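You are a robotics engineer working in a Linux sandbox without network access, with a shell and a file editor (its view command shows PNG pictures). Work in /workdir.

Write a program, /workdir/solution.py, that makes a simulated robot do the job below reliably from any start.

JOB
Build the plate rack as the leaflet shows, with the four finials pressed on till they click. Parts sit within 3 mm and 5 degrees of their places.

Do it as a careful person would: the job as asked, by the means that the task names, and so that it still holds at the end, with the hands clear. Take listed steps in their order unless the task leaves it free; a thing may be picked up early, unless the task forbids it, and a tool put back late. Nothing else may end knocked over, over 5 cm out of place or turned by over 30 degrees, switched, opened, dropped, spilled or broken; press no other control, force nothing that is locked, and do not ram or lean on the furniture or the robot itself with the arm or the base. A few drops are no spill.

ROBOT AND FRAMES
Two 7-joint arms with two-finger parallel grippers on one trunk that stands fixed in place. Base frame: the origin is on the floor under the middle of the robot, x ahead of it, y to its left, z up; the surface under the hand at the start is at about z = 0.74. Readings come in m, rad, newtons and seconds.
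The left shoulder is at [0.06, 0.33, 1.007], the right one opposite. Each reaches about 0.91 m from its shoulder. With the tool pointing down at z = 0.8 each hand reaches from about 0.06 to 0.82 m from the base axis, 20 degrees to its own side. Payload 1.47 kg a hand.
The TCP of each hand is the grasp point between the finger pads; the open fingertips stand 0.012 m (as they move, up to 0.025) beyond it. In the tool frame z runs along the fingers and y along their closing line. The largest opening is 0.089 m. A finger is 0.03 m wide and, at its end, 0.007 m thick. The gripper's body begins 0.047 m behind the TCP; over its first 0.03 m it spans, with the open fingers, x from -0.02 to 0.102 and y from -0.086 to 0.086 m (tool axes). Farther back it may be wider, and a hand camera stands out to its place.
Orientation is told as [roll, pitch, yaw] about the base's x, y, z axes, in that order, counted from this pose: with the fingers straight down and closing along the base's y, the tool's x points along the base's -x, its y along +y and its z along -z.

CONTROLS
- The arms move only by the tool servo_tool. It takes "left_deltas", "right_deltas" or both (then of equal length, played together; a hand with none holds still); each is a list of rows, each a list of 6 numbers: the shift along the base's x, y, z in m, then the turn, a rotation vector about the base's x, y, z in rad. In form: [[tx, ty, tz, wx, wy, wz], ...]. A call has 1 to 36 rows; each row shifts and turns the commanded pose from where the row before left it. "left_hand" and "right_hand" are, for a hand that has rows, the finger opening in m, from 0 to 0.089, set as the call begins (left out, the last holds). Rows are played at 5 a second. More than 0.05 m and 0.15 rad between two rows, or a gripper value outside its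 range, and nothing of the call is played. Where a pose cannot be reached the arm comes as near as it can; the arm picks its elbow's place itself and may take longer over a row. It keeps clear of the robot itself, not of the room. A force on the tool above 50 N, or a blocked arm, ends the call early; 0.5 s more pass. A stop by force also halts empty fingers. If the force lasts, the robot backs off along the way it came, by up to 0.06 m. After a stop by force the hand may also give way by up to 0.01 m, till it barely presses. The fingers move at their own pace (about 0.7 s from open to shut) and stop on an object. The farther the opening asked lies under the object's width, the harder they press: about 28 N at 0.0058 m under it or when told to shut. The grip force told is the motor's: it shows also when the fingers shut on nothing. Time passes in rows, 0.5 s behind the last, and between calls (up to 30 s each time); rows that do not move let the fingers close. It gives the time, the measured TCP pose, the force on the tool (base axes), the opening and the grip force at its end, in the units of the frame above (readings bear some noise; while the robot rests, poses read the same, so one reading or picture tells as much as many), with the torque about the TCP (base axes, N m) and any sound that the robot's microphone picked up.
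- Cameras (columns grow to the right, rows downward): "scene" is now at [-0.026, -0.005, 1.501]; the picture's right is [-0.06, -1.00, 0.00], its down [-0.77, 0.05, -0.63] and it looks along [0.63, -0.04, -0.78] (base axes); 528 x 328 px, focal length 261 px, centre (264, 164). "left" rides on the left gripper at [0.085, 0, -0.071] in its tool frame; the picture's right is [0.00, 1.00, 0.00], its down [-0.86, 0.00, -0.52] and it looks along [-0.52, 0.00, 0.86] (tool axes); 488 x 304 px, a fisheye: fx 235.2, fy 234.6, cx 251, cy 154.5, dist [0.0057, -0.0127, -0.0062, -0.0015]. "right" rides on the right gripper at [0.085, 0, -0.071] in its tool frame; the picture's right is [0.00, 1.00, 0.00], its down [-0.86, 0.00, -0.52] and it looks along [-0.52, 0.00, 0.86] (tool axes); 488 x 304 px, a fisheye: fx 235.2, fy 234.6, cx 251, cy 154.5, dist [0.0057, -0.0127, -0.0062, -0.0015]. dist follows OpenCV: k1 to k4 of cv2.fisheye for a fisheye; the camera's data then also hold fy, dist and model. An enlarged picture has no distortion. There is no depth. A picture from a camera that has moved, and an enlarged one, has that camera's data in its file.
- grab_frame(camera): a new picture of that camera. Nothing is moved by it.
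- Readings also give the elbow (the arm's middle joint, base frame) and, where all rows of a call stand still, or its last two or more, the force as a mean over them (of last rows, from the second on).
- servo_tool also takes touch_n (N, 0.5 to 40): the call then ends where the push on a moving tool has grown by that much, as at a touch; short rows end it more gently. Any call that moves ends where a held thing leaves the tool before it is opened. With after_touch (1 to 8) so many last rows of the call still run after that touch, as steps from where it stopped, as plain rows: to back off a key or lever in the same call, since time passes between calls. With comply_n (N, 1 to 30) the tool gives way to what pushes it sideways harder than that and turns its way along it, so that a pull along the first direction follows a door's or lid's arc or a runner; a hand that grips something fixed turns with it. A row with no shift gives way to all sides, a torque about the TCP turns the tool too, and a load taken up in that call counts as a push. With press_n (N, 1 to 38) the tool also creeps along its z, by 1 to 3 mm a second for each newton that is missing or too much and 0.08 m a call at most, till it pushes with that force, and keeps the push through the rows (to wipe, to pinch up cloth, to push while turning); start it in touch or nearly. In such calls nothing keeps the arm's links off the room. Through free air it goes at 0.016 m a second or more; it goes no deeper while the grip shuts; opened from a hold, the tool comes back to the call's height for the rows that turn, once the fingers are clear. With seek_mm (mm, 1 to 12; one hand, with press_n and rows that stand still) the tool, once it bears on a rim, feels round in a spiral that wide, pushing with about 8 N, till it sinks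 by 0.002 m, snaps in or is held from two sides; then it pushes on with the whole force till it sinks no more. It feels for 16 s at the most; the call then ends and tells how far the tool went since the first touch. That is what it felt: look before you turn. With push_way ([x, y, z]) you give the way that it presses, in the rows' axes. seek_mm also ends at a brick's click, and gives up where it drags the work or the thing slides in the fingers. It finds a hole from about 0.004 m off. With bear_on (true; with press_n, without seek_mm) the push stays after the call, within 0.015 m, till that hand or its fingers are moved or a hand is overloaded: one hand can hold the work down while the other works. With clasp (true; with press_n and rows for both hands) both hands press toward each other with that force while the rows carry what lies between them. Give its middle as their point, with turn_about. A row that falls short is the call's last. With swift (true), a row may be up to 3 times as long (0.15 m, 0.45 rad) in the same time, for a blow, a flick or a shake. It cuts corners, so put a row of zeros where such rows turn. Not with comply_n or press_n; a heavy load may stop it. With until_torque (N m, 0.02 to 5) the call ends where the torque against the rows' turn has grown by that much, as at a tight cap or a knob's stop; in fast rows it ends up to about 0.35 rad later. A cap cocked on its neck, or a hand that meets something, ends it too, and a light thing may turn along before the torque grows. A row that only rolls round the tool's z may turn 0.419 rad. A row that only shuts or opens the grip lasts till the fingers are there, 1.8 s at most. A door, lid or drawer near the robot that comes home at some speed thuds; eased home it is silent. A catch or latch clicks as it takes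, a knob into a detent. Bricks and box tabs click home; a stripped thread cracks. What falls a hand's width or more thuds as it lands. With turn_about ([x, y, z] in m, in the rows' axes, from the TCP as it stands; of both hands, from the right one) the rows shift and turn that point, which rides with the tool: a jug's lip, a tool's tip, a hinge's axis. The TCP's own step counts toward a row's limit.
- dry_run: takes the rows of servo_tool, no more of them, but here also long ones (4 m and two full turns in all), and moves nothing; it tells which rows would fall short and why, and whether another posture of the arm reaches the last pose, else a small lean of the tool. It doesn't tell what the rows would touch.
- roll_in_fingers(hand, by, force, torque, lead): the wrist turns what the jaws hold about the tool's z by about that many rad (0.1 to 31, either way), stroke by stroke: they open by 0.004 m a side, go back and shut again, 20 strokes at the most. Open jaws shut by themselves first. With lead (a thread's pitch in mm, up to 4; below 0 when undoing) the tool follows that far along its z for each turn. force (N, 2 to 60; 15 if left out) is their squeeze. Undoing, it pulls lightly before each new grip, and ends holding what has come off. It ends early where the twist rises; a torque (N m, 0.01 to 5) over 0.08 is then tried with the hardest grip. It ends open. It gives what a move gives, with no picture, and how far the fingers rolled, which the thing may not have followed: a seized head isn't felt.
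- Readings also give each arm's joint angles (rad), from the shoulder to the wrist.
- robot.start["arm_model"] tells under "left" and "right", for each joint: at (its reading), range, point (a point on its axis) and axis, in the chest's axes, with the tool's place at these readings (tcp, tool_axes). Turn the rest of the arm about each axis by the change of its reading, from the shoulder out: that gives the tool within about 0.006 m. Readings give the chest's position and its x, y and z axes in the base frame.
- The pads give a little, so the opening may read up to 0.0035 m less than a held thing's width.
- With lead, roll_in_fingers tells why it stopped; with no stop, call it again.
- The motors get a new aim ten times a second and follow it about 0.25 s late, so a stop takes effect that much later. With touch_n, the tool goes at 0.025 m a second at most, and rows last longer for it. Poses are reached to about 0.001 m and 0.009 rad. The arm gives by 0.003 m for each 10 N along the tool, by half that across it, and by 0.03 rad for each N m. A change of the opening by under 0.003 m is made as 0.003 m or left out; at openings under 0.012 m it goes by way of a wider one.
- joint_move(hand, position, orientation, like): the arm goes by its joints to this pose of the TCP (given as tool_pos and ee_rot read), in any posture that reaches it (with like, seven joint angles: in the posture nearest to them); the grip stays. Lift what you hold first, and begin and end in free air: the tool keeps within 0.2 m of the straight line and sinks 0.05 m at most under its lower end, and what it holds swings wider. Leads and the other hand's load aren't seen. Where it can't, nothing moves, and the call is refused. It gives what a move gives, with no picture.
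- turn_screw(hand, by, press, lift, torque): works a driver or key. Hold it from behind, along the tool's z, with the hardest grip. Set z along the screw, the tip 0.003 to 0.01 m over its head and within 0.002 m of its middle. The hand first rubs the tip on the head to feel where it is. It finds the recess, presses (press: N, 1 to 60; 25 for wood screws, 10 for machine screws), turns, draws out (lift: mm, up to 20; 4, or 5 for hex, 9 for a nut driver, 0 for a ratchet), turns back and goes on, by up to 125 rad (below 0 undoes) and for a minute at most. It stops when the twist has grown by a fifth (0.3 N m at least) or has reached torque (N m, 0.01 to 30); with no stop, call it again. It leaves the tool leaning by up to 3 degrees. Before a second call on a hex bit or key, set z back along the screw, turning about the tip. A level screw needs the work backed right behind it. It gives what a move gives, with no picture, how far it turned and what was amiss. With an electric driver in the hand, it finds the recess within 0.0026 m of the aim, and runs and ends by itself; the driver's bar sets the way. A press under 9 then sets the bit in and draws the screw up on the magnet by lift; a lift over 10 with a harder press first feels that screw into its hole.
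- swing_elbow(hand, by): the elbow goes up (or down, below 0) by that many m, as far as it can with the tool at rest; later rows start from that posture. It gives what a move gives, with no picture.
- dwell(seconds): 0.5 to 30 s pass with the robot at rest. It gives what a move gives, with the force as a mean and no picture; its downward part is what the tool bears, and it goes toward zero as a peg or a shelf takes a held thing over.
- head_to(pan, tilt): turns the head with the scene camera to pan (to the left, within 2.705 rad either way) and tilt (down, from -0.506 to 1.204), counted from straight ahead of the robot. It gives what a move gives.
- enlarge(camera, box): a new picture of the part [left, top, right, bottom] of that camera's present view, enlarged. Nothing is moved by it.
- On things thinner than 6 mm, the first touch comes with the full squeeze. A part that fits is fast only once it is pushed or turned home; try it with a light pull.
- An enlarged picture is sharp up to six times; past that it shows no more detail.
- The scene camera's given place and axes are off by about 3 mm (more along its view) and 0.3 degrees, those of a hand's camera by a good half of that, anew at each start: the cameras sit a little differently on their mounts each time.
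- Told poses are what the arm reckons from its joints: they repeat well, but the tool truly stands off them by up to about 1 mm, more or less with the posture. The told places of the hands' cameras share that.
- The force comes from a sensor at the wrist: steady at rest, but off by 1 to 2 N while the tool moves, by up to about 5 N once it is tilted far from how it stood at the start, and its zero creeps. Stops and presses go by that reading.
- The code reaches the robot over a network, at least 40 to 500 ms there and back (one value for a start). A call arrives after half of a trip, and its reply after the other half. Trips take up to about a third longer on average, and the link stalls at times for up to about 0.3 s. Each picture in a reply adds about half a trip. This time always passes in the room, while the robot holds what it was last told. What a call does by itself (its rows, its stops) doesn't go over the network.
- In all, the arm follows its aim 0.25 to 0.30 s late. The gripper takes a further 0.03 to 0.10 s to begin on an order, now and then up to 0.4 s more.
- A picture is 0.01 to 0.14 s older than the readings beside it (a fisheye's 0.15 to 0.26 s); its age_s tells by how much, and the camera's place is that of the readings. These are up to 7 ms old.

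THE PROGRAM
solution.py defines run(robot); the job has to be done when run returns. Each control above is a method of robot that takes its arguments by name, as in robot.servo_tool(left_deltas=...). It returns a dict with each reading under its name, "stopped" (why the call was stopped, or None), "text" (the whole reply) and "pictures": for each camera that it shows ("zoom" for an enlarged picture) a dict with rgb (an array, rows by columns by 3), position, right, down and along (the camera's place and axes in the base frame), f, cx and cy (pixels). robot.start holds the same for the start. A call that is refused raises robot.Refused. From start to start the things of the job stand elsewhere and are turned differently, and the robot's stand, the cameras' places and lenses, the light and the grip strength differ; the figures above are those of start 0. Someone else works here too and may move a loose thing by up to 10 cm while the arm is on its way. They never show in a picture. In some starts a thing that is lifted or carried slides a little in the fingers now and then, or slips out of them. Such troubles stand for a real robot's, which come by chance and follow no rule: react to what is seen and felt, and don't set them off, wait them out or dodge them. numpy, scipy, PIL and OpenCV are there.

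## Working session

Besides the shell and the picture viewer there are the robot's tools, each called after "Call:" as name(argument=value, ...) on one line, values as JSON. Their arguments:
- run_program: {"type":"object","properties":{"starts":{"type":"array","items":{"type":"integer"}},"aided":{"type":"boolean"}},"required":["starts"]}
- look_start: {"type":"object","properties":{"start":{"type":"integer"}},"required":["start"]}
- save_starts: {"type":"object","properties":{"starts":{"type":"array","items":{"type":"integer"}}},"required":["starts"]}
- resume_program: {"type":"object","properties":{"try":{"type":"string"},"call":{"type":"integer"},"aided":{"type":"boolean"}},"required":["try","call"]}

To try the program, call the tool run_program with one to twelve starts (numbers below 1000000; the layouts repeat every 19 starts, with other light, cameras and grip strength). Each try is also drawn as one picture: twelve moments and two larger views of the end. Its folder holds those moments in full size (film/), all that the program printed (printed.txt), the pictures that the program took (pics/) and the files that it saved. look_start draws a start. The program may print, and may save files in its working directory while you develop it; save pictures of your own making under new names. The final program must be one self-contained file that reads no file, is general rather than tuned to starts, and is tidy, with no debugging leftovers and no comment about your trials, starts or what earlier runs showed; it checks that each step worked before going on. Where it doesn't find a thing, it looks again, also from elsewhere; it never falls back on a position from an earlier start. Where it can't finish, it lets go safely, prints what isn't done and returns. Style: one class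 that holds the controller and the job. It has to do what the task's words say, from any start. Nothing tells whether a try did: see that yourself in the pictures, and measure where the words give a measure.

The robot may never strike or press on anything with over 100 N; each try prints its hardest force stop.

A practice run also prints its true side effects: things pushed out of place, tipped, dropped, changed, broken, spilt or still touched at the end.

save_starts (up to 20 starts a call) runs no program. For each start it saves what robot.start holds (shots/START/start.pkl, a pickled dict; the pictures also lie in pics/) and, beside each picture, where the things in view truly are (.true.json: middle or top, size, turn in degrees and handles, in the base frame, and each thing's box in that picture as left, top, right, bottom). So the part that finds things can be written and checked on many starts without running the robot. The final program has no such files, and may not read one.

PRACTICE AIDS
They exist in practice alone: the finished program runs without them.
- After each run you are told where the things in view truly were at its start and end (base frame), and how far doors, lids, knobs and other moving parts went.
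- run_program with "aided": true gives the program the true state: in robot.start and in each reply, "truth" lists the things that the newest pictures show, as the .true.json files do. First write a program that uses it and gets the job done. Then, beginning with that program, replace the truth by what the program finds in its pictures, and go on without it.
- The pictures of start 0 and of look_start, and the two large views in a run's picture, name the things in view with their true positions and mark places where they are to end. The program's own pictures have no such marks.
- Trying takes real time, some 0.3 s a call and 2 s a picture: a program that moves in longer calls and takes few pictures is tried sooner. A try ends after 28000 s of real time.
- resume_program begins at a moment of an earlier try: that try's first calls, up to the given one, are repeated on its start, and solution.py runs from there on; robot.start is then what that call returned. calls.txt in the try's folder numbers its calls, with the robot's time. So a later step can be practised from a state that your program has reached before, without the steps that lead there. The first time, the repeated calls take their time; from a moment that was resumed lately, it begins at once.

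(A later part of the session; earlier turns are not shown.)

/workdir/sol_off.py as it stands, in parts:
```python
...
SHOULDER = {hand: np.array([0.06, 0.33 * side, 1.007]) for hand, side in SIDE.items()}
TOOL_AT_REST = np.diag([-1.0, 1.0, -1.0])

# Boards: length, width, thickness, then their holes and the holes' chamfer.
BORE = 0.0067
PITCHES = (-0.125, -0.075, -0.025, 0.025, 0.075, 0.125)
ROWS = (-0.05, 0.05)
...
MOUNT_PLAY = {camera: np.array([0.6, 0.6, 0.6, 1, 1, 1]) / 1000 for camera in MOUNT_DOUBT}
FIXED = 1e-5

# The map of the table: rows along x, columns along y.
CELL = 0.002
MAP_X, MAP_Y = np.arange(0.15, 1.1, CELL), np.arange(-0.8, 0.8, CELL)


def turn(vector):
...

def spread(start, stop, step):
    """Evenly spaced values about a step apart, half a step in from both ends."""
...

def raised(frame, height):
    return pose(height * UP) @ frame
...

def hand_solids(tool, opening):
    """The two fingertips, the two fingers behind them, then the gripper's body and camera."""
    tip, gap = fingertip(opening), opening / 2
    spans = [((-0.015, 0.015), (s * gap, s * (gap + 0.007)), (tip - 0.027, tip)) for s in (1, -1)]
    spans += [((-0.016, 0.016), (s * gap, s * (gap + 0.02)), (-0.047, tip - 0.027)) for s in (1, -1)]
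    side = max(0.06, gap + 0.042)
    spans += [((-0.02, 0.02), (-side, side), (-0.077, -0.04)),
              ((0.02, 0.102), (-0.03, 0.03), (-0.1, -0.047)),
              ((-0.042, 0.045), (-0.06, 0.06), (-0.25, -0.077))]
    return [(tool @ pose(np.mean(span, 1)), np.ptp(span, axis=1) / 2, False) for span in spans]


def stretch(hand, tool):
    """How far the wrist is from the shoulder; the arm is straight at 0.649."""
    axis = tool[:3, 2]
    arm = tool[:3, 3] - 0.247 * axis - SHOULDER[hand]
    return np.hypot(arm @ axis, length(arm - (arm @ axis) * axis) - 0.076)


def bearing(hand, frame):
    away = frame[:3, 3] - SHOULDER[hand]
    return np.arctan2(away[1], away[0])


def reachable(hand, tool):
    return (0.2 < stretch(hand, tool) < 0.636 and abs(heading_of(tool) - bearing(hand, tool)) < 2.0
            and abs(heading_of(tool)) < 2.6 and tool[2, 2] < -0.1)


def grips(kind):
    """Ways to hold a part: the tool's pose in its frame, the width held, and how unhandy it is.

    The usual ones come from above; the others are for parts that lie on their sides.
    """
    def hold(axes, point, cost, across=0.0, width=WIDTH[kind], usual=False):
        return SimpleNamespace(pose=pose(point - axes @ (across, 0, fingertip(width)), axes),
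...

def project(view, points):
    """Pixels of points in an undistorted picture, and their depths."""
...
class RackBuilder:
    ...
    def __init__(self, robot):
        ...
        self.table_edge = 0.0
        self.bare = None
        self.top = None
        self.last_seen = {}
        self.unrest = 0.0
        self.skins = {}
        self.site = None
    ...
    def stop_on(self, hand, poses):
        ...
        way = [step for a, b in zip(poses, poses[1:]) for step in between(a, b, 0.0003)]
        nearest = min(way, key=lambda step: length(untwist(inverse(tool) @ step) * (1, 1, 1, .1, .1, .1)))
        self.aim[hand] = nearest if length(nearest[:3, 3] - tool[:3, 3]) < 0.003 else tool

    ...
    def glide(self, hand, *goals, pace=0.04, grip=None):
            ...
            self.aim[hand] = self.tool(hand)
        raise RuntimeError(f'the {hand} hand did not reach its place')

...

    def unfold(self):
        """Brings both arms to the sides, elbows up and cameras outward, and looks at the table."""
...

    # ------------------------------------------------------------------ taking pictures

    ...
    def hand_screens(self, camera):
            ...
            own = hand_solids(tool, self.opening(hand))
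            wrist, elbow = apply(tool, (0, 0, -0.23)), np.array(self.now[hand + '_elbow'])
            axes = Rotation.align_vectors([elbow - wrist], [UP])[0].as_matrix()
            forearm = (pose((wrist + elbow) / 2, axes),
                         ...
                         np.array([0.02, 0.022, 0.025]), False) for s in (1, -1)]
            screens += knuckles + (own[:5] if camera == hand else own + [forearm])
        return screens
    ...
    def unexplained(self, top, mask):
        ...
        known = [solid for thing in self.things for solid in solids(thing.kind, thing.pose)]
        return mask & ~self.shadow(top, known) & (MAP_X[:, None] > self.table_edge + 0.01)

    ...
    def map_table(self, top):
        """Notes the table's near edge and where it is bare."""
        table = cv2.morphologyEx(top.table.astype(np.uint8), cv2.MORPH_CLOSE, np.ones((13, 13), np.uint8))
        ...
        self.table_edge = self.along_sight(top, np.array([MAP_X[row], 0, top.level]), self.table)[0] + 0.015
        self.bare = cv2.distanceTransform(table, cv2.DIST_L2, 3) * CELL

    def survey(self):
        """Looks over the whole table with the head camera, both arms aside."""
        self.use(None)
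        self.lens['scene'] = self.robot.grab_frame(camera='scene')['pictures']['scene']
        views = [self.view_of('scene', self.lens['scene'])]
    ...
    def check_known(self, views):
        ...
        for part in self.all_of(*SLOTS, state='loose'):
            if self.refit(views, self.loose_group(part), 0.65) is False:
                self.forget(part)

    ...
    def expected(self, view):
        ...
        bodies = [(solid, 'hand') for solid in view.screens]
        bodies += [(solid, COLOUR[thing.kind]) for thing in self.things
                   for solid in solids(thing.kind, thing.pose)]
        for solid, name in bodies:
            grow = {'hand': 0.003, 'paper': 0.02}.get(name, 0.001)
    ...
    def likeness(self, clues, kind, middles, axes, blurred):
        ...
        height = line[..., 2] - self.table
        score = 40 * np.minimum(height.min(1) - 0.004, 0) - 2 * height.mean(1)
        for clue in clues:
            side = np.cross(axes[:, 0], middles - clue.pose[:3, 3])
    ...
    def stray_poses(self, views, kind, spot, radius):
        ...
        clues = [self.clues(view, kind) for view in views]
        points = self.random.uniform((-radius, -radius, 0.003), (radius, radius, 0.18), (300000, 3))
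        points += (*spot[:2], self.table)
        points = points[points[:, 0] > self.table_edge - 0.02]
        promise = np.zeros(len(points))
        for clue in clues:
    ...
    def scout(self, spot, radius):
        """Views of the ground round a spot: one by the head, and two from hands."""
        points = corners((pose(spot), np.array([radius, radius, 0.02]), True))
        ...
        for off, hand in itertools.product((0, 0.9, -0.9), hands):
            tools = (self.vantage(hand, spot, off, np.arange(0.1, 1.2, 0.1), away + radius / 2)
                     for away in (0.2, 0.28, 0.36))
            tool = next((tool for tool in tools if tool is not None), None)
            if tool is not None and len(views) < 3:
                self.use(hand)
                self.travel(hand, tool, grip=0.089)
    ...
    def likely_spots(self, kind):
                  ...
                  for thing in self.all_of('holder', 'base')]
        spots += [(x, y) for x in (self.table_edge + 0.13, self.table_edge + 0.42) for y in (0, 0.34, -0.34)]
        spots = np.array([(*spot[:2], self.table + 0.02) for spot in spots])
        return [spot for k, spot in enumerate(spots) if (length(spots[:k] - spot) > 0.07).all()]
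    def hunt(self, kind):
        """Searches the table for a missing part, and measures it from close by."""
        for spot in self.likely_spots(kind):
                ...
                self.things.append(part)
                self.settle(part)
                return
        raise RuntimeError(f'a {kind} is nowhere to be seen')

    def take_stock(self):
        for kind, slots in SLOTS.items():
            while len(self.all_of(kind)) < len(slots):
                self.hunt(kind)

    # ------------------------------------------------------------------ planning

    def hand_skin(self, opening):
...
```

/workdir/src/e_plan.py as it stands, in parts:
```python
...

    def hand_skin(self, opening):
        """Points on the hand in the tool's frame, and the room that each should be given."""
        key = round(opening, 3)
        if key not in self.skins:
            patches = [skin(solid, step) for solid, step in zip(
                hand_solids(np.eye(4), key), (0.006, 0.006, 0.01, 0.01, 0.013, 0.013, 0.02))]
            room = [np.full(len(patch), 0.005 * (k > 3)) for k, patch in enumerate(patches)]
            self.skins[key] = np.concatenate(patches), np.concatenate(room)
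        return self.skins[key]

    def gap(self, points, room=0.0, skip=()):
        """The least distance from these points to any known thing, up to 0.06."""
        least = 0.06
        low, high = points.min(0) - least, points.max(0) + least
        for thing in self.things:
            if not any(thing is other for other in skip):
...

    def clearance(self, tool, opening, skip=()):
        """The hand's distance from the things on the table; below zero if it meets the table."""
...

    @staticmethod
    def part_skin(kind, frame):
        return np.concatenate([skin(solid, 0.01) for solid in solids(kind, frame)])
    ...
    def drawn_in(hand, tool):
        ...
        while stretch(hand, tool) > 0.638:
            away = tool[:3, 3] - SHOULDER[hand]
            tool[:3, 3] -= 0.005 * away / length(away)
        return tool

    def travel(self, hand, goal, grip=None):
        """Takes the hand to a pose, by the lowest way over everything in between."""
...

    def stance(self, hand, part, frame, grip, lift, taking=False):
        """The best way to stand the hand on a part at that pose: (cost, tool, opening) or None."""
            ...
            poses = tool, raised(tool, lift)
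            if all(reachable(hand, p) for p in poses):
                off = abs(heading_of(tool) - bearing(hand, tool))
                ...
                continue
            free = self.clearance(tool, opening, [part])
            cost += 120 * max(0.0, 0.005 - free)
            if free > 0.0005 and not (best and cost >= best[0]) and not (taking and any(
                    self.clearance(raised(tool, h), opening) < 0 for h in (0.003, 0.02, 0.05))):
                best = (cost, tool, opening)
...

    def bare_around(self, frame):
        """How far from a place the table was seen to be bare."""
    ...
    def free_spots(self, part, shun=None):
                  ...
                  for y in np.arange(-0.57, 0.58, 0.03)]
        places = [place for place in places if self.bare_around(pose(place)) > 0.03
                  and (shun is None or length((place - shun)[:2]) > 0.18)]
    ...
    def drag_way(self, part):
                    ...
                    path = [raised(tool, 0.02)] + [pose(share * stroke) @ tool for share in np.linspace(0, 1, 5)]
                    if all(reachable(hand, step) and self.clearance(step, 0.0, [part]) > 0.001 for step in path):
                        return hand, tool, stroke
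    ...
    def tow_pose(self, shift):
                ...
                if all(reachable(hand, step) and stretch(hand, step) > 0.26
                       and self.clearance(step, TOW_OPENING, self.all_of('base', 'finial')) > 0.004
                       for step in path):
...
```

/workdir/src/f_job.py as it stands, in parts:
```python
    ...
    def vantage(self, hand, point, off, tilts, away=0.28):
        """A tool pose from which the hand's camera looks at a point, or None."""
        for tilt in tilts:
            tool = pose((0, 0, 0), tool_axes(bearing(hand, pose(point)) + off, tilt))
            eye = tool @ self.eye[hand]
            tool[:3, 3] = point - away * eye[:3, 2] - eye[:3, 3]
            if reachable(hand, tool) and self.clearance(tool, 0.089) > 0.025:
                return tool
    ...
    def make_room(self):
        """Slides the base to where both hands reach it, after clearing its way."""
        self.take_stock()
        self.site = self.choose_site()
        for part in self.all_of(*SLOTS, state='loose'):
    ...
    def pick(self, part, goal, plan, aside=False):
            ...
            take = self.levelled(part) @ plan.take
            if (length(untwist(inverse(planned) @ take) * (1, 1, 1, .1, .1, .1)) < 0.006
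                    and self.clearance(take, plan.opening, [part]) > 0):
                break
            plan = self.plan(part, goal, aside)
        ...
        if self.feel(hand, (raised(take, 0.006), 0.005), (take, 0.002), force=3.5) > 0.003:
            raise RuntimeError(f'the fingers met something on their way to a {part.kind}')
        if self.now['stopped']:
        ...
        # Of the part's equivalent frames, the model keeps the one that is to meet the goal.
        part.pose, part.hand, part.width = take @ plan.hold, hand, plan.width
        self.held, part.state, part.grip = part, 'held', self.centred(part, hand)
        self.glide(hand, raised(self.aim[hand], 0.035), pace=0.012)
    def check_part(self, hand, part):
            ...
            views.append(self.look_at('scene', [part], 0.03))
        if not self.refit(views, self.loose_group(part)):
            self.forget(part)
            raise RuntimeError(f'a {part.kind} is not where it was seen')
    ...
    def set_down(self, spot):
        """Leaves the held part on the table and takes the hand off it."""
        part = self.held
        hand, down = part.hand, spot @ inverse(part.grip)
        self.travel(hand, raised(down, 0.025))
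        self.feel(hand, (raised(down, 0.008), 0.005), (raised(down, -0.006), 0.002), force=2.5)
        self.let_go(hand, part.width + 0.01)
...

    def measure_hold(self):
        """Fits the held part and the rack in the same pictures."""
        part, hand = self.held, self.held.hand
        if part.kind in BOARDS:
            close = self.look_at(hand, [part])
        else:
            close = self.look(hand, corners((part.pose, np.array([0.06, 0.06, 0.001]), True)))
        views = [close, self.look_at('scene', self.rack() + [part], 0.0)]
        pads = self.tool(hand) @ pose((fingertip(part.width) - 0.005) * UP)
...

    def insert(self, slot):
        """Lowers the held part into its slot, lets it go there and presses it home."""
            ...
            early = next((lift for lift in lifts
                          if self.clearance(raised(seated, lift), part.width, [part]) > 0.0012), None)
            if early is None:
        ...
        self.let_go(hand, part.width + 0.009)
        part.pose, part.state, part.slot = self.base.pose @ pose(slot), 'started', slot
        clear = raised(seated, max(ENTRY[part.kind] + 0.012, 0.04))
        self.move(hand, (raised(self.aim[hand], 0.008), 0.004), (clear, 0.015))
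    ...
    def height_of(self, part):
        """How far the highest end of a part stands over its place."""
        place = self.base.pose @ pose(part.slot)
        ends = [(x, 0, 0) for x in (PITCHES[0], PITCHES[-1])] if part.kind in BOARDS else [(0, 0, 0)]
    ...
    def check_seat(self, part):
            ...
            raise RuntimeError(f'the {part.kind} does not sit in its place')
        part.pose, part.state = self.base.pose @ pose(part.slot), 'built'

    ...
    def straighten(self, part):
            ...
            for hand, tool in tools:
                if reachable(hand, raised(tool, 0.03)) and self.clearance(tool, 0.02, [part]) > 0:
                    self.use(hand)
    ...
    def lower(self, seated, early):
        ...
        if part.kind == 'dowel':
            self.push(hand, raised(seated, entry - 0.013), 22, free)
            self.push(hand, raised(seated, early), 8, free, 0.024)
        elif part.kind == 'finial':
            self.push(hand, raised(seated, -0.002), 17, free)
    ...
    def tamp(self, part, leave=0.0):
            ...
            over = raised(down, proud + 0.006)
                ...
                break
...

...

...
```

```bash
cd /workdir
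cat > ed6.py <<'EOF'
from rep import *
cut('a_head','def hand_solids(','def bearing(','''def hand_solids(tool, opening):
    """The fingers in three steps each, the gripper's body and knuckles, its plug and its camera."""
    tip, gap, knuckle = fingertip(opening), opening / 2, 0.052 + 0.44 * opening
    steps = (0.007, tip - 0.011, tip), (0.012, tip - 0.04, tip - 0.011), (0.02, -0.047, tip - 0.04)
    spans = [((-0.015, 0.015), (side * gap, side * (gap + thick)), (back, front))
             for thick, back, front in steps for side in (1, -1)]
    spans += [((-0.024, 0.024), (-0.052, 0.052), (-0.08, -0.047)),
              ((-0.008, 0.008), (-knuckle, knuckle), (-0.077, -0.038)),
              ((-0.038, 0.038), (-0.052, 0.052), (-0.25, -0.08)),
              ((-0.057, -0.03), (-0.016, 0.016), (-0.117, -0.082)),
              ((0.03, 0.104), (-0.016, 0.016), (-0.125, -0.06))]
    return [(tool @ pose(np.mean(span, 1)), np.ptp(span, axis=1) / 2, False) for span in spans]


def wrist_of(hand, tool):
    """Where the arm's wrist is, which stands off the tool's axis on the shoulder's side."""
    axis = tool[:3, 2]
    outward = unit((tool[:3, 3] - 0.247 * axis - SHOULDER[hand]) * (1, 1, 0)) + 0.2 * UP
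    return tool[:3, 3] - 0.247 * axis - 0.076 * unit(outward - (outward @ axis) * axis)


def stretch(hand, tool):
    """How far the wrist is from the shoulder; the arm is straight at 0.649."""
    axis = tool[:3, 2]
    arm = tool[:3, 3] - 0.247 * axis - SHOULDER[hand]
    return np.hypot(arm @ axis, length(arm - (arm @ axis) * axis) - 0.076)


''')
cut('a_head','def reachable(','def grips(','''def reachable(hand, tool):
    """Whether the arm takes the tool there, clear of the trunk and of the other arm at rest."""
    if not (0.2 < stretch(hand, tool) < 0.636 and tool[2, 2] < -0.1 and abs(heading_of(tool)) < 2.6
            and abs(heading_of(tool) - bearing(hand, tool)) < 2.0):
        return False
    wrist = wrist_of(hand, tool)
    return (SIDE[hand] * tool[1, 3] > 0.05 - 0.7 * tool[0, 3]
            and (wrist[0] > 0.17 or SIDE[hand] * wrist[1] > 0.45))


''')
rep('a_head','''def spread(start''','''def unit(vectors):
    return vectors / length(vectors)[..., None]


def spread(start''',
'''def raised(frame, height):''','''def apart(first, second):
    """How much two poses differ; a radian counts as a tenth of a metre."""
    return length(untwist(inverse(first) @ second) * (1, 1, 1, 0.1, 0.1, 0.1))


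def raised(frame, height):''',
'''TOOL_AT_REST = np.diag([-1.0, 1.0, -1.0])
''','''TOOL_AT_REST = np.diag([-1.0, 1.0, -1.0])
JOINTS_AT_REST = [-0.9, -0.6, 0.0, 2.35, 0.0, 1.4, -0.4]
# Above this height over the table nothing stands, not even a dowel on top of the rack.
HEADROOM = 0.27
''')
rep('b_ctrl','''        self.unrest = 0.0
''','''        self.lost = set()
        self.unrest = 0.0
        self.shunned = []
''',
'''        self.bare = None
''','''        self.table_top = None
        self.bare = None
''',
'''        nearest = min(way, key=lambda step: length(untwist(inverse(tool) @ step) * (1, 1, 1, .1, .1, .1)))
''','''        nearest = min(way, key=lambda step: apart(tool, step))
''',
'''        raise RuntimeError(f'the {hand} hand did not reach its place')''','''        self.shunned.append((hand, goals[-1]))
        raise RuntimeError(f'the {hand} hand did not reach its place')''',
'''            screens += knuckles + (own[:5] if camera == hand else own + [forearm])''',
'''            screens += knuckles + (own[:8] if camera == hand else own + [wrist_ball, forearm])''',
'''            wrist, elbow = apply(tool, (0, 0, -0.23)), np.array(self.now[hand + '_elbow'])
''','''            wrist, elbow = wrist_of(hand, tool), np.array(self.now[hand + '_elbow'])
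            wrist_ball = (tool @ pose(-0.25 * UP), np.array([0.06, 0.06, 0.06]), True)
''')
cut('b_ctrl','    def unfold(self):','    # ------------------------------------------------------------------ taking pictures','''    def unfold(self, hand):
        """Swings an arm to its side, elbow up and camera outward."""
        rest = self.rest_pose(hand)
        angles = Rotation.from_matrix(rest[:3, :3] @ TOOL_AT_REST).as_euler('xyz')
        self.call('joint_move', hand=hand, position=rest[:3, 3].tolist(),
                  orientation=angles.tolist(), like=JOINTS_AT_REST)
        self.aim[hand] = self.tool(hand)
        self.carry(hand)

    def is_wound(self, hand):
        """Whether the upper arm has rolled far, as it does in time over many moves."""
        return abs(self.now[hand + '_joint angles'][2]) > 1.0

    def use(self, hand):
        """Gives the table to one hand, or to none. An idle or wound arm goes to its side."""
        last = self.working
        if last is not None and (last != hand or (self.held is None and self.is_wound(last))):
            rest = self.rest_pose(last)
            self.move(last, *[(step, 0.04) for step in self.route(last, rest)], rest=2)
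            if self.is_wound(last) or apart(self.tool(last), rest) > 0.01:
                self.unfold(last)
        self.working = hand

''')
# ---- planning
cut('e_plan','    def hand_skin(','    def gap(','''    def hand_skin(self, opening):
        """Points on the hand in the tool's frame, and the room that each should be given."""
        key = round(opening, 3)
        if key not in self.skins:
            steps = 4 * [0.006] + 2 * [0.01] + [0.013, 0.013, 0.02, 0.013, 0.013]
            patches = [skin(solid, step) for solid, step in zip(hand_solids(np.eye(4), key), steps)]
            room = [np.full(len(patch), 0.005 * (k > 5)) for k, patch in enumerate(patches)]
            self.skins[key] = np.concatenate(patches), np.concatenate(room)
        return self.skins[key]

''')
rep('e_plan','''        low, high = points.min(0) - least, points.max(0) + least
''','''        low, high = points.min(0) - least - np.max(room), points.max(0) + least + np.max(room)
''')
cut('e_plan','    def clearance(','    @staticmethod\n    def part_skin','''    def clearance(self, hand, tool, opening, skip=()):
        """The hand's distance from the things on the table; below zero if it meets the table."""
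        points, room = self.hand_skin(opening)
        points = apply(tool, points)
        wrist = wrist_of(hand, tool)
        above = min((points[:, 2] - room).min() + 0.001, wrist[2] - 0.06) - self.table
        if above < 0:
            return above
        return min(self.gap(points, room, skip), self.gap(wrist[None], 0.06, skip))

    def can_reach(self, hand, tool):
        """Whether a pose is in reach, and not like one that has failed."""
        return reachable(hand, tool) and not any(
            hand == other and apart(tool, failed) < 0.02 for other, failed in self.shunned)

''')
cut('e_plan','    def travel(','    def stance(','''    def route(self, hand, goal, opening=None):
        """Tool poses that lead to a goal, by the lowest way over everything in between."""
        start, opening = self.aim[hand], self.opening(hand) if opening is None else opening
        load = self.held if self.held is not None and self.held.hand == hand else None
        carried = self.part_skin(load.kind, load.grip) if load else None

        def room(tool):
            least = self.clearance(hand, tool, opening, [load])
            if load is None:
                return least
            points = apply(tool, carried)
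            return min(least, self.gap(points, skip=[load]), points[:, 2].min() - self.table)

        def is_clear(tool):
            need = [at_end + 0.5 * length(tool[:2, 3] - end[:2, 3])
                    + 0.05 * abs(heading_of(tool) - heading_of(end)) for end, at_end in ends]
            return room(tool) > min(0.02, *need) - 0.001

        ends = [(end, room(end)) for end in (start, goal)]
        # Out of a tight place, or into one, the hand may have to go along its fingers.
        for backs in (0, 0), (0.08, 0), (0, 0.08), (0.08, 0.08):
            first, last = (end @ pose(-back * UP) for end, back in zip((start, goal), backs))
            for level in min(first[2, 3], last[2, 3]) + np.arange(0, 0.36, 0.015):
                tops = [self.drawn_in(hand, raised(end, level - end[2, 3]))
                        for end in (first, last) if level > end[2, 3]]
                marks = [start, *[first][:bool(backs[0])], *tops, *[last][:bool(backs[1])], goal]
                way = [self.drawn_in(hand, step) for a, b in zip(marks, marks[1:])
                       for step in between(a, b, 0.039)][:-1] + [goal]
                if all(is_clear(tool) for a, b in zip([start] + way, way) for tool in between(a, b, 0.015)):
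                    return way
        self.shunned.append((hand, goal))
        raise RuntimeError(f'there is no free way for the {hand} hand')

    def travel(self, hand, goal, grip=None):
        self.glide(hand, *self.route(hand, goal, grip), grip=grip)

''')
rep('e_plan','''            if all(reachable(hand, p) for p in poses):''','''            if all(self.can_reach(hand, p) for p in poses):''',
'''            free = self.clearance(tool, opening, [part])''','''            free = self.clearance(hand, tool, opening, [part])''',
'''self.clearance(raised(tool, h), opening) < 0''','''self.clearance(hand, raised(tool, h), opening) < 0''',
'''self.clearance(step, 0.0, [part])''','''self.clearance(hand, step, 0.0, [part])''',
'''self.clearance(step, TOW_OPENING''','''self.clearance(hand, step, TOW_OPENING''',
'''            away = tool[:3, 3] - SHOULDER[hand]
            tool[:3, 3] -= 0.005 * away / length(away)''','''            tool[:3, 3] -= 0.002 * unit(tool[:3, 3] - SHOULDER[hand])''')
# ---- finding
rep('d_find','''        return mask & ~self.shadow(top, known) & (MAP_X[:, None] > self.table_edge + 0.01)''',
'''        return mask & ~self.shadow(top, known) & self.table_top''',
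'''        """Notes the table's near edge and where it is bare."""''','''        """Notes the table's outline, its near edge and where it is bare."""''',
'''        self.bare = cv2.distanceTransform(table, cv2.DIST_L2, 3) * CELL
''','''        self.bare = cv2.distanceTransform(table, cv2.DIST_L2, 3) * CELL
        patches = cv2.findContours(np.uint8(self.bare > 0.015), cv2.RETR_EXTERNAL, cv2.CHAIN_APPROX_SIMPLE)[0]
        rim = cv2.convexHull(np.concatenate([p for p in patches if cv2.contourArea(p) * CELL ** 2 > 0.02]))
        inside = cv2.dilate(cv2.fillConvexPoly(np.zeros_like(table), rim, 1), np.ones((11, 11), np.uint8))
        self.table_top = (inside > 0) & (MAP_X[:, None] > self.table_edge)
''',
'''            if self.refit(views, self.loose_group(part), 0.65) is False:
''','''            swing = 0.02 if part.kind in BOARDS or off_kilter(part) else FIXED
            slid = self.group([part], (0.004, 0.004, FIXED, FIXED, FIXED, swing), pose(centre_of(part)))
            if self.refit(views, slid, 0.65) is False:
''')
rep('d_stray','''        bodies += [(solid, COLOUR[thing.kind]) for thing in self.things
                   for solid in solids(thing.kind, thing.pose)]
''','''        # The leaflet's print is masked, but not its foot, against which parts come to rest.
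        bodies += [(solid, COLOUR[thing.kind]) for thing in self.things for solid in
                   solids(thing.kind, thing.pose @ pose(0.06 * UP * (thing.kind == 'leaflet')))]
''',
'''        score = 40 * np.minimum(height.min(1) - 0.004, 0) - 2 * height.mean(1)
''','''        over_base = distance(middles * (1, 1, 0) + self.table * UP, solids('base', self.base.pose)[0]) < 0.01
        score = 40 * np.minimum(height.min(1) - 0.004, 0) - np.where(over_base, 0.7, 2) * height.mean(1)
''',
'''(radius, radius, 0.18), (300000, 3))''','''(radius, radius, 0.22), (360000, 3))''',
'''        points = points[points[:, 0] > self.table_edge - 0.02]
''','''        points = points[self.table_top[cell_of(points)]]
''',
'''        """Views of the ground round a spot: one by the head, and two from hands."""''',
'''        """Views of the ground round a spot: one by the head, and two from hands held high."""''',
'''            tools = (self.vantage(hand, spot, off, np.arange(0.1, 1.2, 0.1), away + radius / 2)
                     for away in (0.2, 0.28, 0.36))
            tool = next((tool for tool in tools if tool is not None), None)
            if tool is not None and len(views) < 3:
''','''            tools = (self.vantage(hand, spot, off, away) for away in np.arange(0.26, 0.6, 0.03))
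            tool = next((t for t in tools if t is not None and t[2, 3] > self.table + HEADROOM), None)
            if tool is not None and len(views) < 3:
''',
'''        spots += [(x, y) for x in (self.table_edge + 0.13, self.table_edge + 0.42) for y in (0, 0.34, -0.34)]
''','''        spots += [(self.table_edge + x, y) for y in (0.18, -0.18, 0.52, -0.52) for x in (0.14, 0.48)]
''',
'''        """Searches the table for a missing part, and measures it from close by."""''',
'''        """Searches the table for a missing part, and measures it. Returns if it was found."""''',
'''                self.settle(part)
                return
        raise RuntimeError(f'a {kind} is nowhere to be seen')

    def take_stock(self):
        for kind, slots in SLOTS.items():
            while len(self.all_of(kind)) < len(slots):
                self.hunt(kind)
''','''                self.settle(part)
                return True
        return False

    def take_stock(self):
        """Hunts for the missing parts; one that is not found waits until its turn has come."""
        for kind, slots in SLOTS.items():
            while len(self.all_of(kind)) < len(slots) and kind not in self.lost:
                if not self.hunt(kind):
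                    self.lost.add(kind)
''')
rep('a_head','''def project(view, points):''','''def cell_of(points):
    """The rows and columns of the table's map at which points lie."""
    cells = np.round((points[..., :2] - (MAP_X[0], MAP_Y[0])) / CELL).astype(int)
    return np.clip(cells[..., 0], 0, len(MAP_X) - 1), np.clip(cells[..., 1], 0, len(MAP_Y) - 1)


def project(view, points):''')
cut('e_plan','    def bare_around(','    @staticmethod\n    def postures','')
rep('e_plan','self.bare_around(pose(place)) > 0.03','self.bare[cell_of(place)] > 0.03')
EOF
python3 ed6.py && grep -n "vantage\|unfold" src/*.py | cut -c1-150
```

```text
src/b_ctrl.py:123:    def unfold(self, hand):
src/b_ctrl.py:143:                self.unfold(last)
src/d_stray.py:158:            tools = (self.vantage(hand, spot, off, away) for away in np.arange(0.26, 0.6, 0.03))
src/f_job.py:4:    def vantage(self, hand, point, off, tilts, away=0.28):
src/f_job.py:22:                tools = (self.vantage(hand, apply(base.pose, 0.022 * UP), off, np.arange(0.1, 1.2, 0.1))
src/f_job.py:490:        self.unfold()
```

```bash
cd /workdir; cat > ed7.py <<'EOF'
from rep import *
rep('f_job','''    def vantage(self, hand, point, off, tilts, away=0.28):''','''    def vantage(self, hand, point, off, away=0.28):''',
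'''        for tilt in tilts:
''','''        for tilt in np.arange(0.1, 1.2, 0.1):
''',
'''            if reachable(hand, tool) and self.clearance(tool, 0.089) > 0.025:''','''            if self.can_reach(hand, tool) and self.clearance(hand, tool, 0.089) > 0.025:''',
'''                tools = (self.vantage(hand, apply(base.pose, 0.022 * UP), off, np.arange(0.1, 1.2, 0.1))
                         for off in offs)
''','''                tools = (self.vantage(hand, apply(base.pose, 0.022 * UP), off) for off in offs)
''',
'''            if (length(untwist(inverse(planned) @ take) * (1, 1, 1, .1, .1, .1)) < 0.006
                    and self.clearance(take, plan.opening, [part]) > 0):
''','''            if apart(planned, take) < 0.006 and self.clearance(hand, take, plan.opening, [part]) > 0:
''',
'''            raise RuntimeError(f'the fingers met something on their way to a {part.kind}')''',
'''            self.shunned.append((hand, take))
            raise RuntimeError(f'the fingers met something on their way to a {part.kind}')''',
'''        part.pose, part.hand, part.width = take @ plan.hold, hand, plan.width
''','''        part.pose, part.hand, part.width, part.slot = take @ plan.hold, hand, plan.width, None
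''',
'''        if not self.refit(views, self.loose_group(part)):
            self.forget(part)''','''        if self.refit(views, self.loose_group(part)) is False:
            self.forget(part)''',
'''        part = self.held
        hand, down = part.hand, spot @ inverse(part.grip)
        self.travel(hand, raised(down, 0.025))
''','''        part, hand = self.held, self.held.hand
        self.travel(hand, raised(spot @ inverse(part.grip), 0.025))
        self.measure_hold(SURE_HOLD, SLID_HOLD)
        down = spot @ inverse(part.grip)
        self.travel(hand, raised(down, 0.02))
''',
'''self.clearance(raised(seated, lift), part.width, [part])''','''self.clearance(hand, raised(seated, lift), part.width, [part])''',
'''self.clearance(tool, 0.02, [part])''','''self.clearance(hand, tool, 0.02, [part])''',
'''            if (reachable(hand, over) and stretch(hand, over) < 0.62
                    and self.clearance(raised(down, 0.004), 0.0, [part]) > 0.002):''',
'''            if (self.can_reach(hand, over) and stretch(hand, over) < 0.62
                    and self.clearance(hand, raised(down, 0.004), 0.0, [part]) > 0.002):''',
'''        part, hand = self.held, self.held.hand
        for _ in range(4):
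            seated = self.align(slot)
''','''        part, hand = self.held, self.held.hand
        part.slot = slot
        for _ in range(4):
            seated = self.align()
''',
'''        part.pose, part.state, part.slot = self.base.pose @ pose(slot), 'started', slot
''','''        part.pose, part.state = self.place_of(part), 'started'
''',
'''            self.push(hand, raised(seated, entry - 0.013), 22, free)
            self.push(hand, raised(seated, early), 8, free, 0.024)
''','''            # Pushed hard beside its hole, a dowel would fold the whole row over.
            self.push(hand, raised(seated, entry - 0.005), 5, free)
            if depth() > 0.0015:
                self.push(hand, raised(seated, entry - 0.013), 22, free)
                self.push(hand, raised(seated, early), 8, free, 0.024)
''')
cut('f_job','    def measure_hold(','    def insert(','''    def place_of(self, part):
        return self.base.pose @ pose(part.slot)

    def seating(self):
        """The tool pose that has the held part in its place."""
        return self.place_of(self.held) @ inverse(self.held.grip)

    def measure_hold(self, *doubts):
        """Fits the held part and the rack in the same pictures. Returns if both were found."""
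        part, hand = self.held, self.held.hand
        if part.kind in BOARDS:
            close = self.look_at(hand, [part])
        else:
            close = self.look(hand, corners((part.pose, np.array([0.06, 0.06, 0.001]), True)))
        views = [close, self.look_at('scene', self.rack() + [part], 0.0)]
        pads = self.tool(hand) @ pose((fingertip(part.width) - 0.005) * UP)
        for slide, swing, doubt, need in doubts:
            poses = [(thing, thing.pose) for thing in self.things]
            rack = self.rack_group(doubt)
            hold = self.group([part], (slide, 0.0004, slide, 0.004, swing, 0.004), pads)
            self.fit(views, [rack, hold])
            if (rack.quality > 0.5 or rack.count < 40) and (hold.quality >= need or hold.count < 12):
                part.grip = inverse(self.tool(hand)) @ part.pose
                return True
            for thing, frame in poses:
                thing.pose = frame
        return False

    def showing_pose(self, over):
        """A tool pose near another, at which the held part's foot is seen against the bare table."""
        part, hand = self.held, self.held.hand
        for away in (0.05, 0.07, 0.1, 0.14, 0.19):
            tools = [pose(away * turn(angle * UP)[:, 0]) @ over for angle in np.arange(12) * np.pi / 6]
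            for tool in sorted(tools, key=lambda tool: apart(tool, self.aim[hand])):
                foot, eye = (tool @ part.grip)[:3, 3], (tool @ self.eye[hand])[:3, 3]
                sight = foot + np.linspace(0, 0.2, 20)[:, None] * unit(foot - eye)
                if (self.can_reach(hand, tool) and self.gap(sight, skip=[part]) > 0.015
                        and self.clearance(hand, tool, part.width, [part]) > 0.01):
                    return tool
        return over

    def align(self):
        """Holds the part just over its slot. Returns the tool pose that seats it."""
        part, hand = self.held, self.held.hand
        above = ENTRY[part.kind] + 0.009

        def over(extra):
            if not reachable(hand, raised(self.seating(), above)):
                raise RuntimeError(f'the hand cannot hold the {part.kind} over its place')
            return raised(self.seating(), above + extra)

        def measure(*doubts):
            if not self.measure_hold(*doubts):
                raise RuntimeError(f'the {part.kind} in the hand and the rack cannot be made out')

        # A dowel's foot does not show against the rail, so its hold is measured beside the rack.
        for _ in range(4 * (part.kind == 'dowel')):
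            self.travel(hand, self.showing_pose(over(0.005)))
            measure(SHOWN_HOLD, SLID_HOLD)
            if lean_of(part.pose) < 0.03:
                break
        self.travel(hand, over(0.005))
        for _ in range(5):
            measure(*(KNOWN_HOLDS if part.kind == 'dowel' else (SURE_HOLD, SLID_HOLD)))
            level = self.tool(hand)[2, 3] - self.seating()[2, 3]
            off = untwist(inverse(self.tool(hand)) @ raised(self.seating(), level))
            if length(off[:3]) > 0.008 or length(off[3:]) > 0.06:
                self.travel(hand, over(0.005))
                continue
            self.glide(hand, over(0.0), pace=0.01)
            if length(off[:3]) < 0.004 and length(off[3:]) < 0.03:
                way = self.place_of(part)[:3, 3] - part.pose[:3, 3]
                return pose(self.tool(hand)[:3, 3] + way, self.seating()[:3, :3])
        raise RuntimeError(f'the {part.kind} does not come to rest over its place')

''')
s=open('src/f_job.py').read()
s=s.replace("self.base.pose @ pose(part.slot), 'built'","self.place_of(part), 'built'").replace("place = self.base.pose @ pose(part.slot)","place = self.place_of(part)")
open('src/f_job.py','w').write(s)
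rep('a_head','''FIXED = 1e-5
''','''FIXED = 1e-5
# Doubts about a hold: its slide and swing, the rack's shift, and the share of outline to be found.
SURE_HOLD = (0.0015, 0.025, 0.0015, 0.5)
SHOWN_HOLD = (0.0015, 0.06, 0.0015, 0.65)
SLID_HOLD = (0.006, 0.15, 0.006, 0.5)
KNOWN_HOLDS = [(0.0003, 0.001, shift, 0.0) for shift in (0.0015, 0.006)]
''')
rep('f_job','''        self.take_stock()
        for part in self.all_of(*SLOTS, state='started'):''','''        if self.held is not None:
            return self.insert(self.held.slot)
        self.take_stock()
        for part in self.all_of(*SLOTS, state='started'):''',
'''        for part in parts:
            way = self.best_way(part)
''','''        if not parts:
            self.lost.discard(kind)
            raise RuntimeError(f'a {kind} is nowhere to be seen')
        for part in parts:
            way = self.best_way(part)
''')
cut('f_job','    def recover(','    def persist(','''    def withdraw(self):
        """Frees the working hand and takes it up, over anything that may stand about unseen."""
        hand = self.working
        if hand is None:
            return
        self.aim[hand] = self.tool(hand)
        if self.held is None and 0.003 < self.opening(hand) < 0.03:
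            self.set_grip(hand, self.opening(hand) + 0.004)
        high = self.drawn_in(hand, raised(self.aim[hand], max(self.table + HEADROOM - self.aim[hand][2, 3], 0.03)))
        try:
            way = self.route(hand, high)
        except RuntimeError:
            way = [high]
        self.move(hand, *[(step, 0.012) for step in way], rest=2)
        self.aim[hand] = self.tool(hand)

    def recover(self):
        """Looks at the table anew after a failed step. A held part gets one more try."""
        self.withdraw()
        self.survey()
        if self.held is not None and (self.held.slot is None or self.unrest):
            self.put_away()

''')
cut('f_job','    def build(self):',None,'''    def assemble(self):
        for kind, slots in SLOTS.items():
            for _ in range(2 * len(slots) + 16):
                if self.open_slots(kind):
                    self.persist(lambda: self.add_part(kind))
            if self.open_slots(kind):
                raise RuntimeError(f'a {kind} cannot be brought to its place')
        self.use(None)

    def lay_down(self):
        """Lowers a held part straight down until it rests, and lets go of it."""
        if self.held is not None:
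            hand, start = self.held.hand, self.aim[self.held.hand]
            fall = lowest(self.held.kind, self.held.pose) - self.table
            self.feel(hand, (raised(start, -fall - 0.005), 0.005), force=3.0)
            self.let_go(hand, self.held.width + 0.01)
            self.move(hand, (start, 0.012))

    def give_up(self, trouble):
        """Tells what is left to do, and ends with empty hands at the sides."""
        left = ', '.join(f'{kind} x {len(self.open_slots(kind))}' for kind in SLOTS if self.open_slots(kind))
        print(f'The rack is not finished: {trouble}. Still to be fitted: {left or "nothing"}.')
        self.unrest = 1.0
        for step in (self.recover, self.lay_down, lambda: self.use(None)):
            try:
                step()
            except (RuntimeError, self.robot.Refused) as more:
                print(f'Trouble: {more}.')

    def build(self):
        try:
            for hand in ('right', 'left'):
                self.unfold(hand)
            self.call('head_to', pan=0.0, tilt=0.87)
            self.call('dwell', seconds=0.5)
            for step in (self.get_ready, self.survey, self.make_room):
                self.persist(step)
            self.assemble()
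            print('The rack is built.')
        except (RuntimeError, self.robot.Refused) as trouble:
            self.give_up(trouble)


def run(robot):
    RackBuilder(robot).build()
''')
rep('z_dev',''' o{self.opening(h)} ''',''' o{self.opening(h)} j{np.round(self.now[h + '_joint angles'][:5], 1).tolist()} ''',
'''        if a[2, 2] < -0.05: return f"[{p} h{np.degrees(heading_of(a)):.1f} t{np.degrees(np.arccos(min(1,-a[2,2]))):.1f}]"''',
'''        if a[2, 2] < -0.05: return f"[{p} h{np.degrees(heading_of(a)):.1f} t{np.degrees(np.arctan2(a[2,0],-a[2,2])):.1f}]"''')
EOF
python3 ed7.py; grep -o "'[a-z_ ]*joint[a-z_ ]*'" -r dd.py lib0.py | head -3; python3 -c "
import pickle; s=pickle.load(open('shots/0/start.pkl','rb')); print(list(s))"; grep -h "^ *WORD" runs/019_start0/trace.txt | cut -c1-90 | head -30
```

```text
lib0.py:'_joint angles'
['stopped', 'text', 'time', 'left_tool_pos', 'left_ee_rot', 'left_ft_force', 'left_wrist_torque', 'left_opening', 'left_finger_force', 'left_joint angles', 'left_elbow', 'right_tool_pos', 'right_ee_rot', 'right_ft_force', 'right_wrist_torque', 'right_opening', 'right_finger_force', 'right_joint angles', 'right_elbow', 'chest position', 'chest axes', 'head pan, tilt', 'pictures', 'arm_model']
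WORD time: 3.5
WORD left_tool_pos: [0.3357, 0.6202, 0.9903]
WORD left_ee_rot: [0.0, 0.0, 0.0]
WORD left_ft_force: [-0.3, -0.1, 0.1]
WORD left_wrist_torque: [0.0, -0.04, 0.0]
WORD left_opening: 0.0888
WORD left_finger_force: 0.1
WORD left_joint angles: [-0.75, -0.246, -0.056, 2.231, -0.014, 1.157, 2.344]
WORD left_elbow: [0.0429, 0.318, 1.3039]
WORD right_tool_pos: [0.2502, -0.5602, 1.0501]
WORD right_ee_rot: [-0.004, 0.002, 2.637]
WORD right_ft_force: [-0.2, -0.1, 0.1]
WORD right_wrist_torque: [0.0, -0.01, 0.01]
WORD right_opening: 0.0888
WORD right_finger_force: 0.1
WORD right_joint angles: [-0.922, -0.623, 0.028, 2.356, 0.021, 1.408, -0.398]
WORD right_elbow: [-0.016, -0.2271, 1.2761]
WORD chest position: [0.0, 0.0001, 1.0071]
WORD chest axes: [[1.0, 0.0, 0.0], [0.0, 1.0, 0.0], [0.0, 0.0, 1.0]]
WORD head pan, tilt: [-0.065, 0.887]
WORD left_mean force: [0.13, 0.02, 0.09]
WORD right_mean force: [0.0, 0.14, -0.14]
  WORD taken
      WORD stopped in row 11 (left hand): the force on the tool changed by as much as was 
    WORD stopped in row 13 (right hand): the force on the tool changed by as much as was a
    WORD stopped in row 14 (left hand): the force on the tool changed by as much as was as
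    WORD stopped in row 10 (left hand): the force on the tool changed by as much as was as
    WORD stopped in row 17 (right hand): the force on the tool changed by as much as was a
```

```bash
cd /workdir && ls && wc -l src/*.py && cat build.py
```

```text
build.py
data
dcol.py
dd.py
depth.py
dpl.py
drop.py
dshow.py
dst.py
dst2.py
dstat.py
dv.py
dv2.py
e1.py
e2.py
e3.py
e4.py
ed1.py
ed2.py
ed3.py
ed4.py
ed5.py
ed6.py
ed7.py
ev.sh
forces.py
hv.py
inject.py
kin.py
l1.txt
l2.txt
lib0.py
m.png
m0.png
m1.png
m2.png
mkres.py
mock.py
mont.py
o0.png
o9.png
pics
pre.sh
probe1.py
rep.py
runs
seg.sh
shots
show.py
sol_off.py
solution.py
src
src_bak_ctx5
src_bak_ctx6
start0
t1.py
t2.py
t3.py
t4.py
t5.py
t6.py
tr.sh
vt.py
   473 src/a_head.py
   189 src/b_ctrl.py
   189 src/c_fit.py
   268 src/d_find.py
   195 src/d_stray.py
   284 src/e_plan.py
   588 src/f_job.py
    95 src/z_dev.py
  2281 total
import sys
s=''.join(open(f'src/{n}.py').read() for n in ('a_head','b_ctrl','c_fit','d_find','d_stray','e_plan','f_job'))
if len(sys.argv)>1:
    s+="\n_TRACE='survey calibrate make_room choose_site slide_base pick set_down shift_aside put_away dig_out drag align insert add_part recover check_part check_seat tamp finish straighten settle inspect scout hunt find_stray'.split()\n"+open('src/z_dev.py').read()
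    for f in sys.argv[2:]: s+=open(f).read()
open('solution.py','w').write(s)
compile(s,'solution.py','exec')
```

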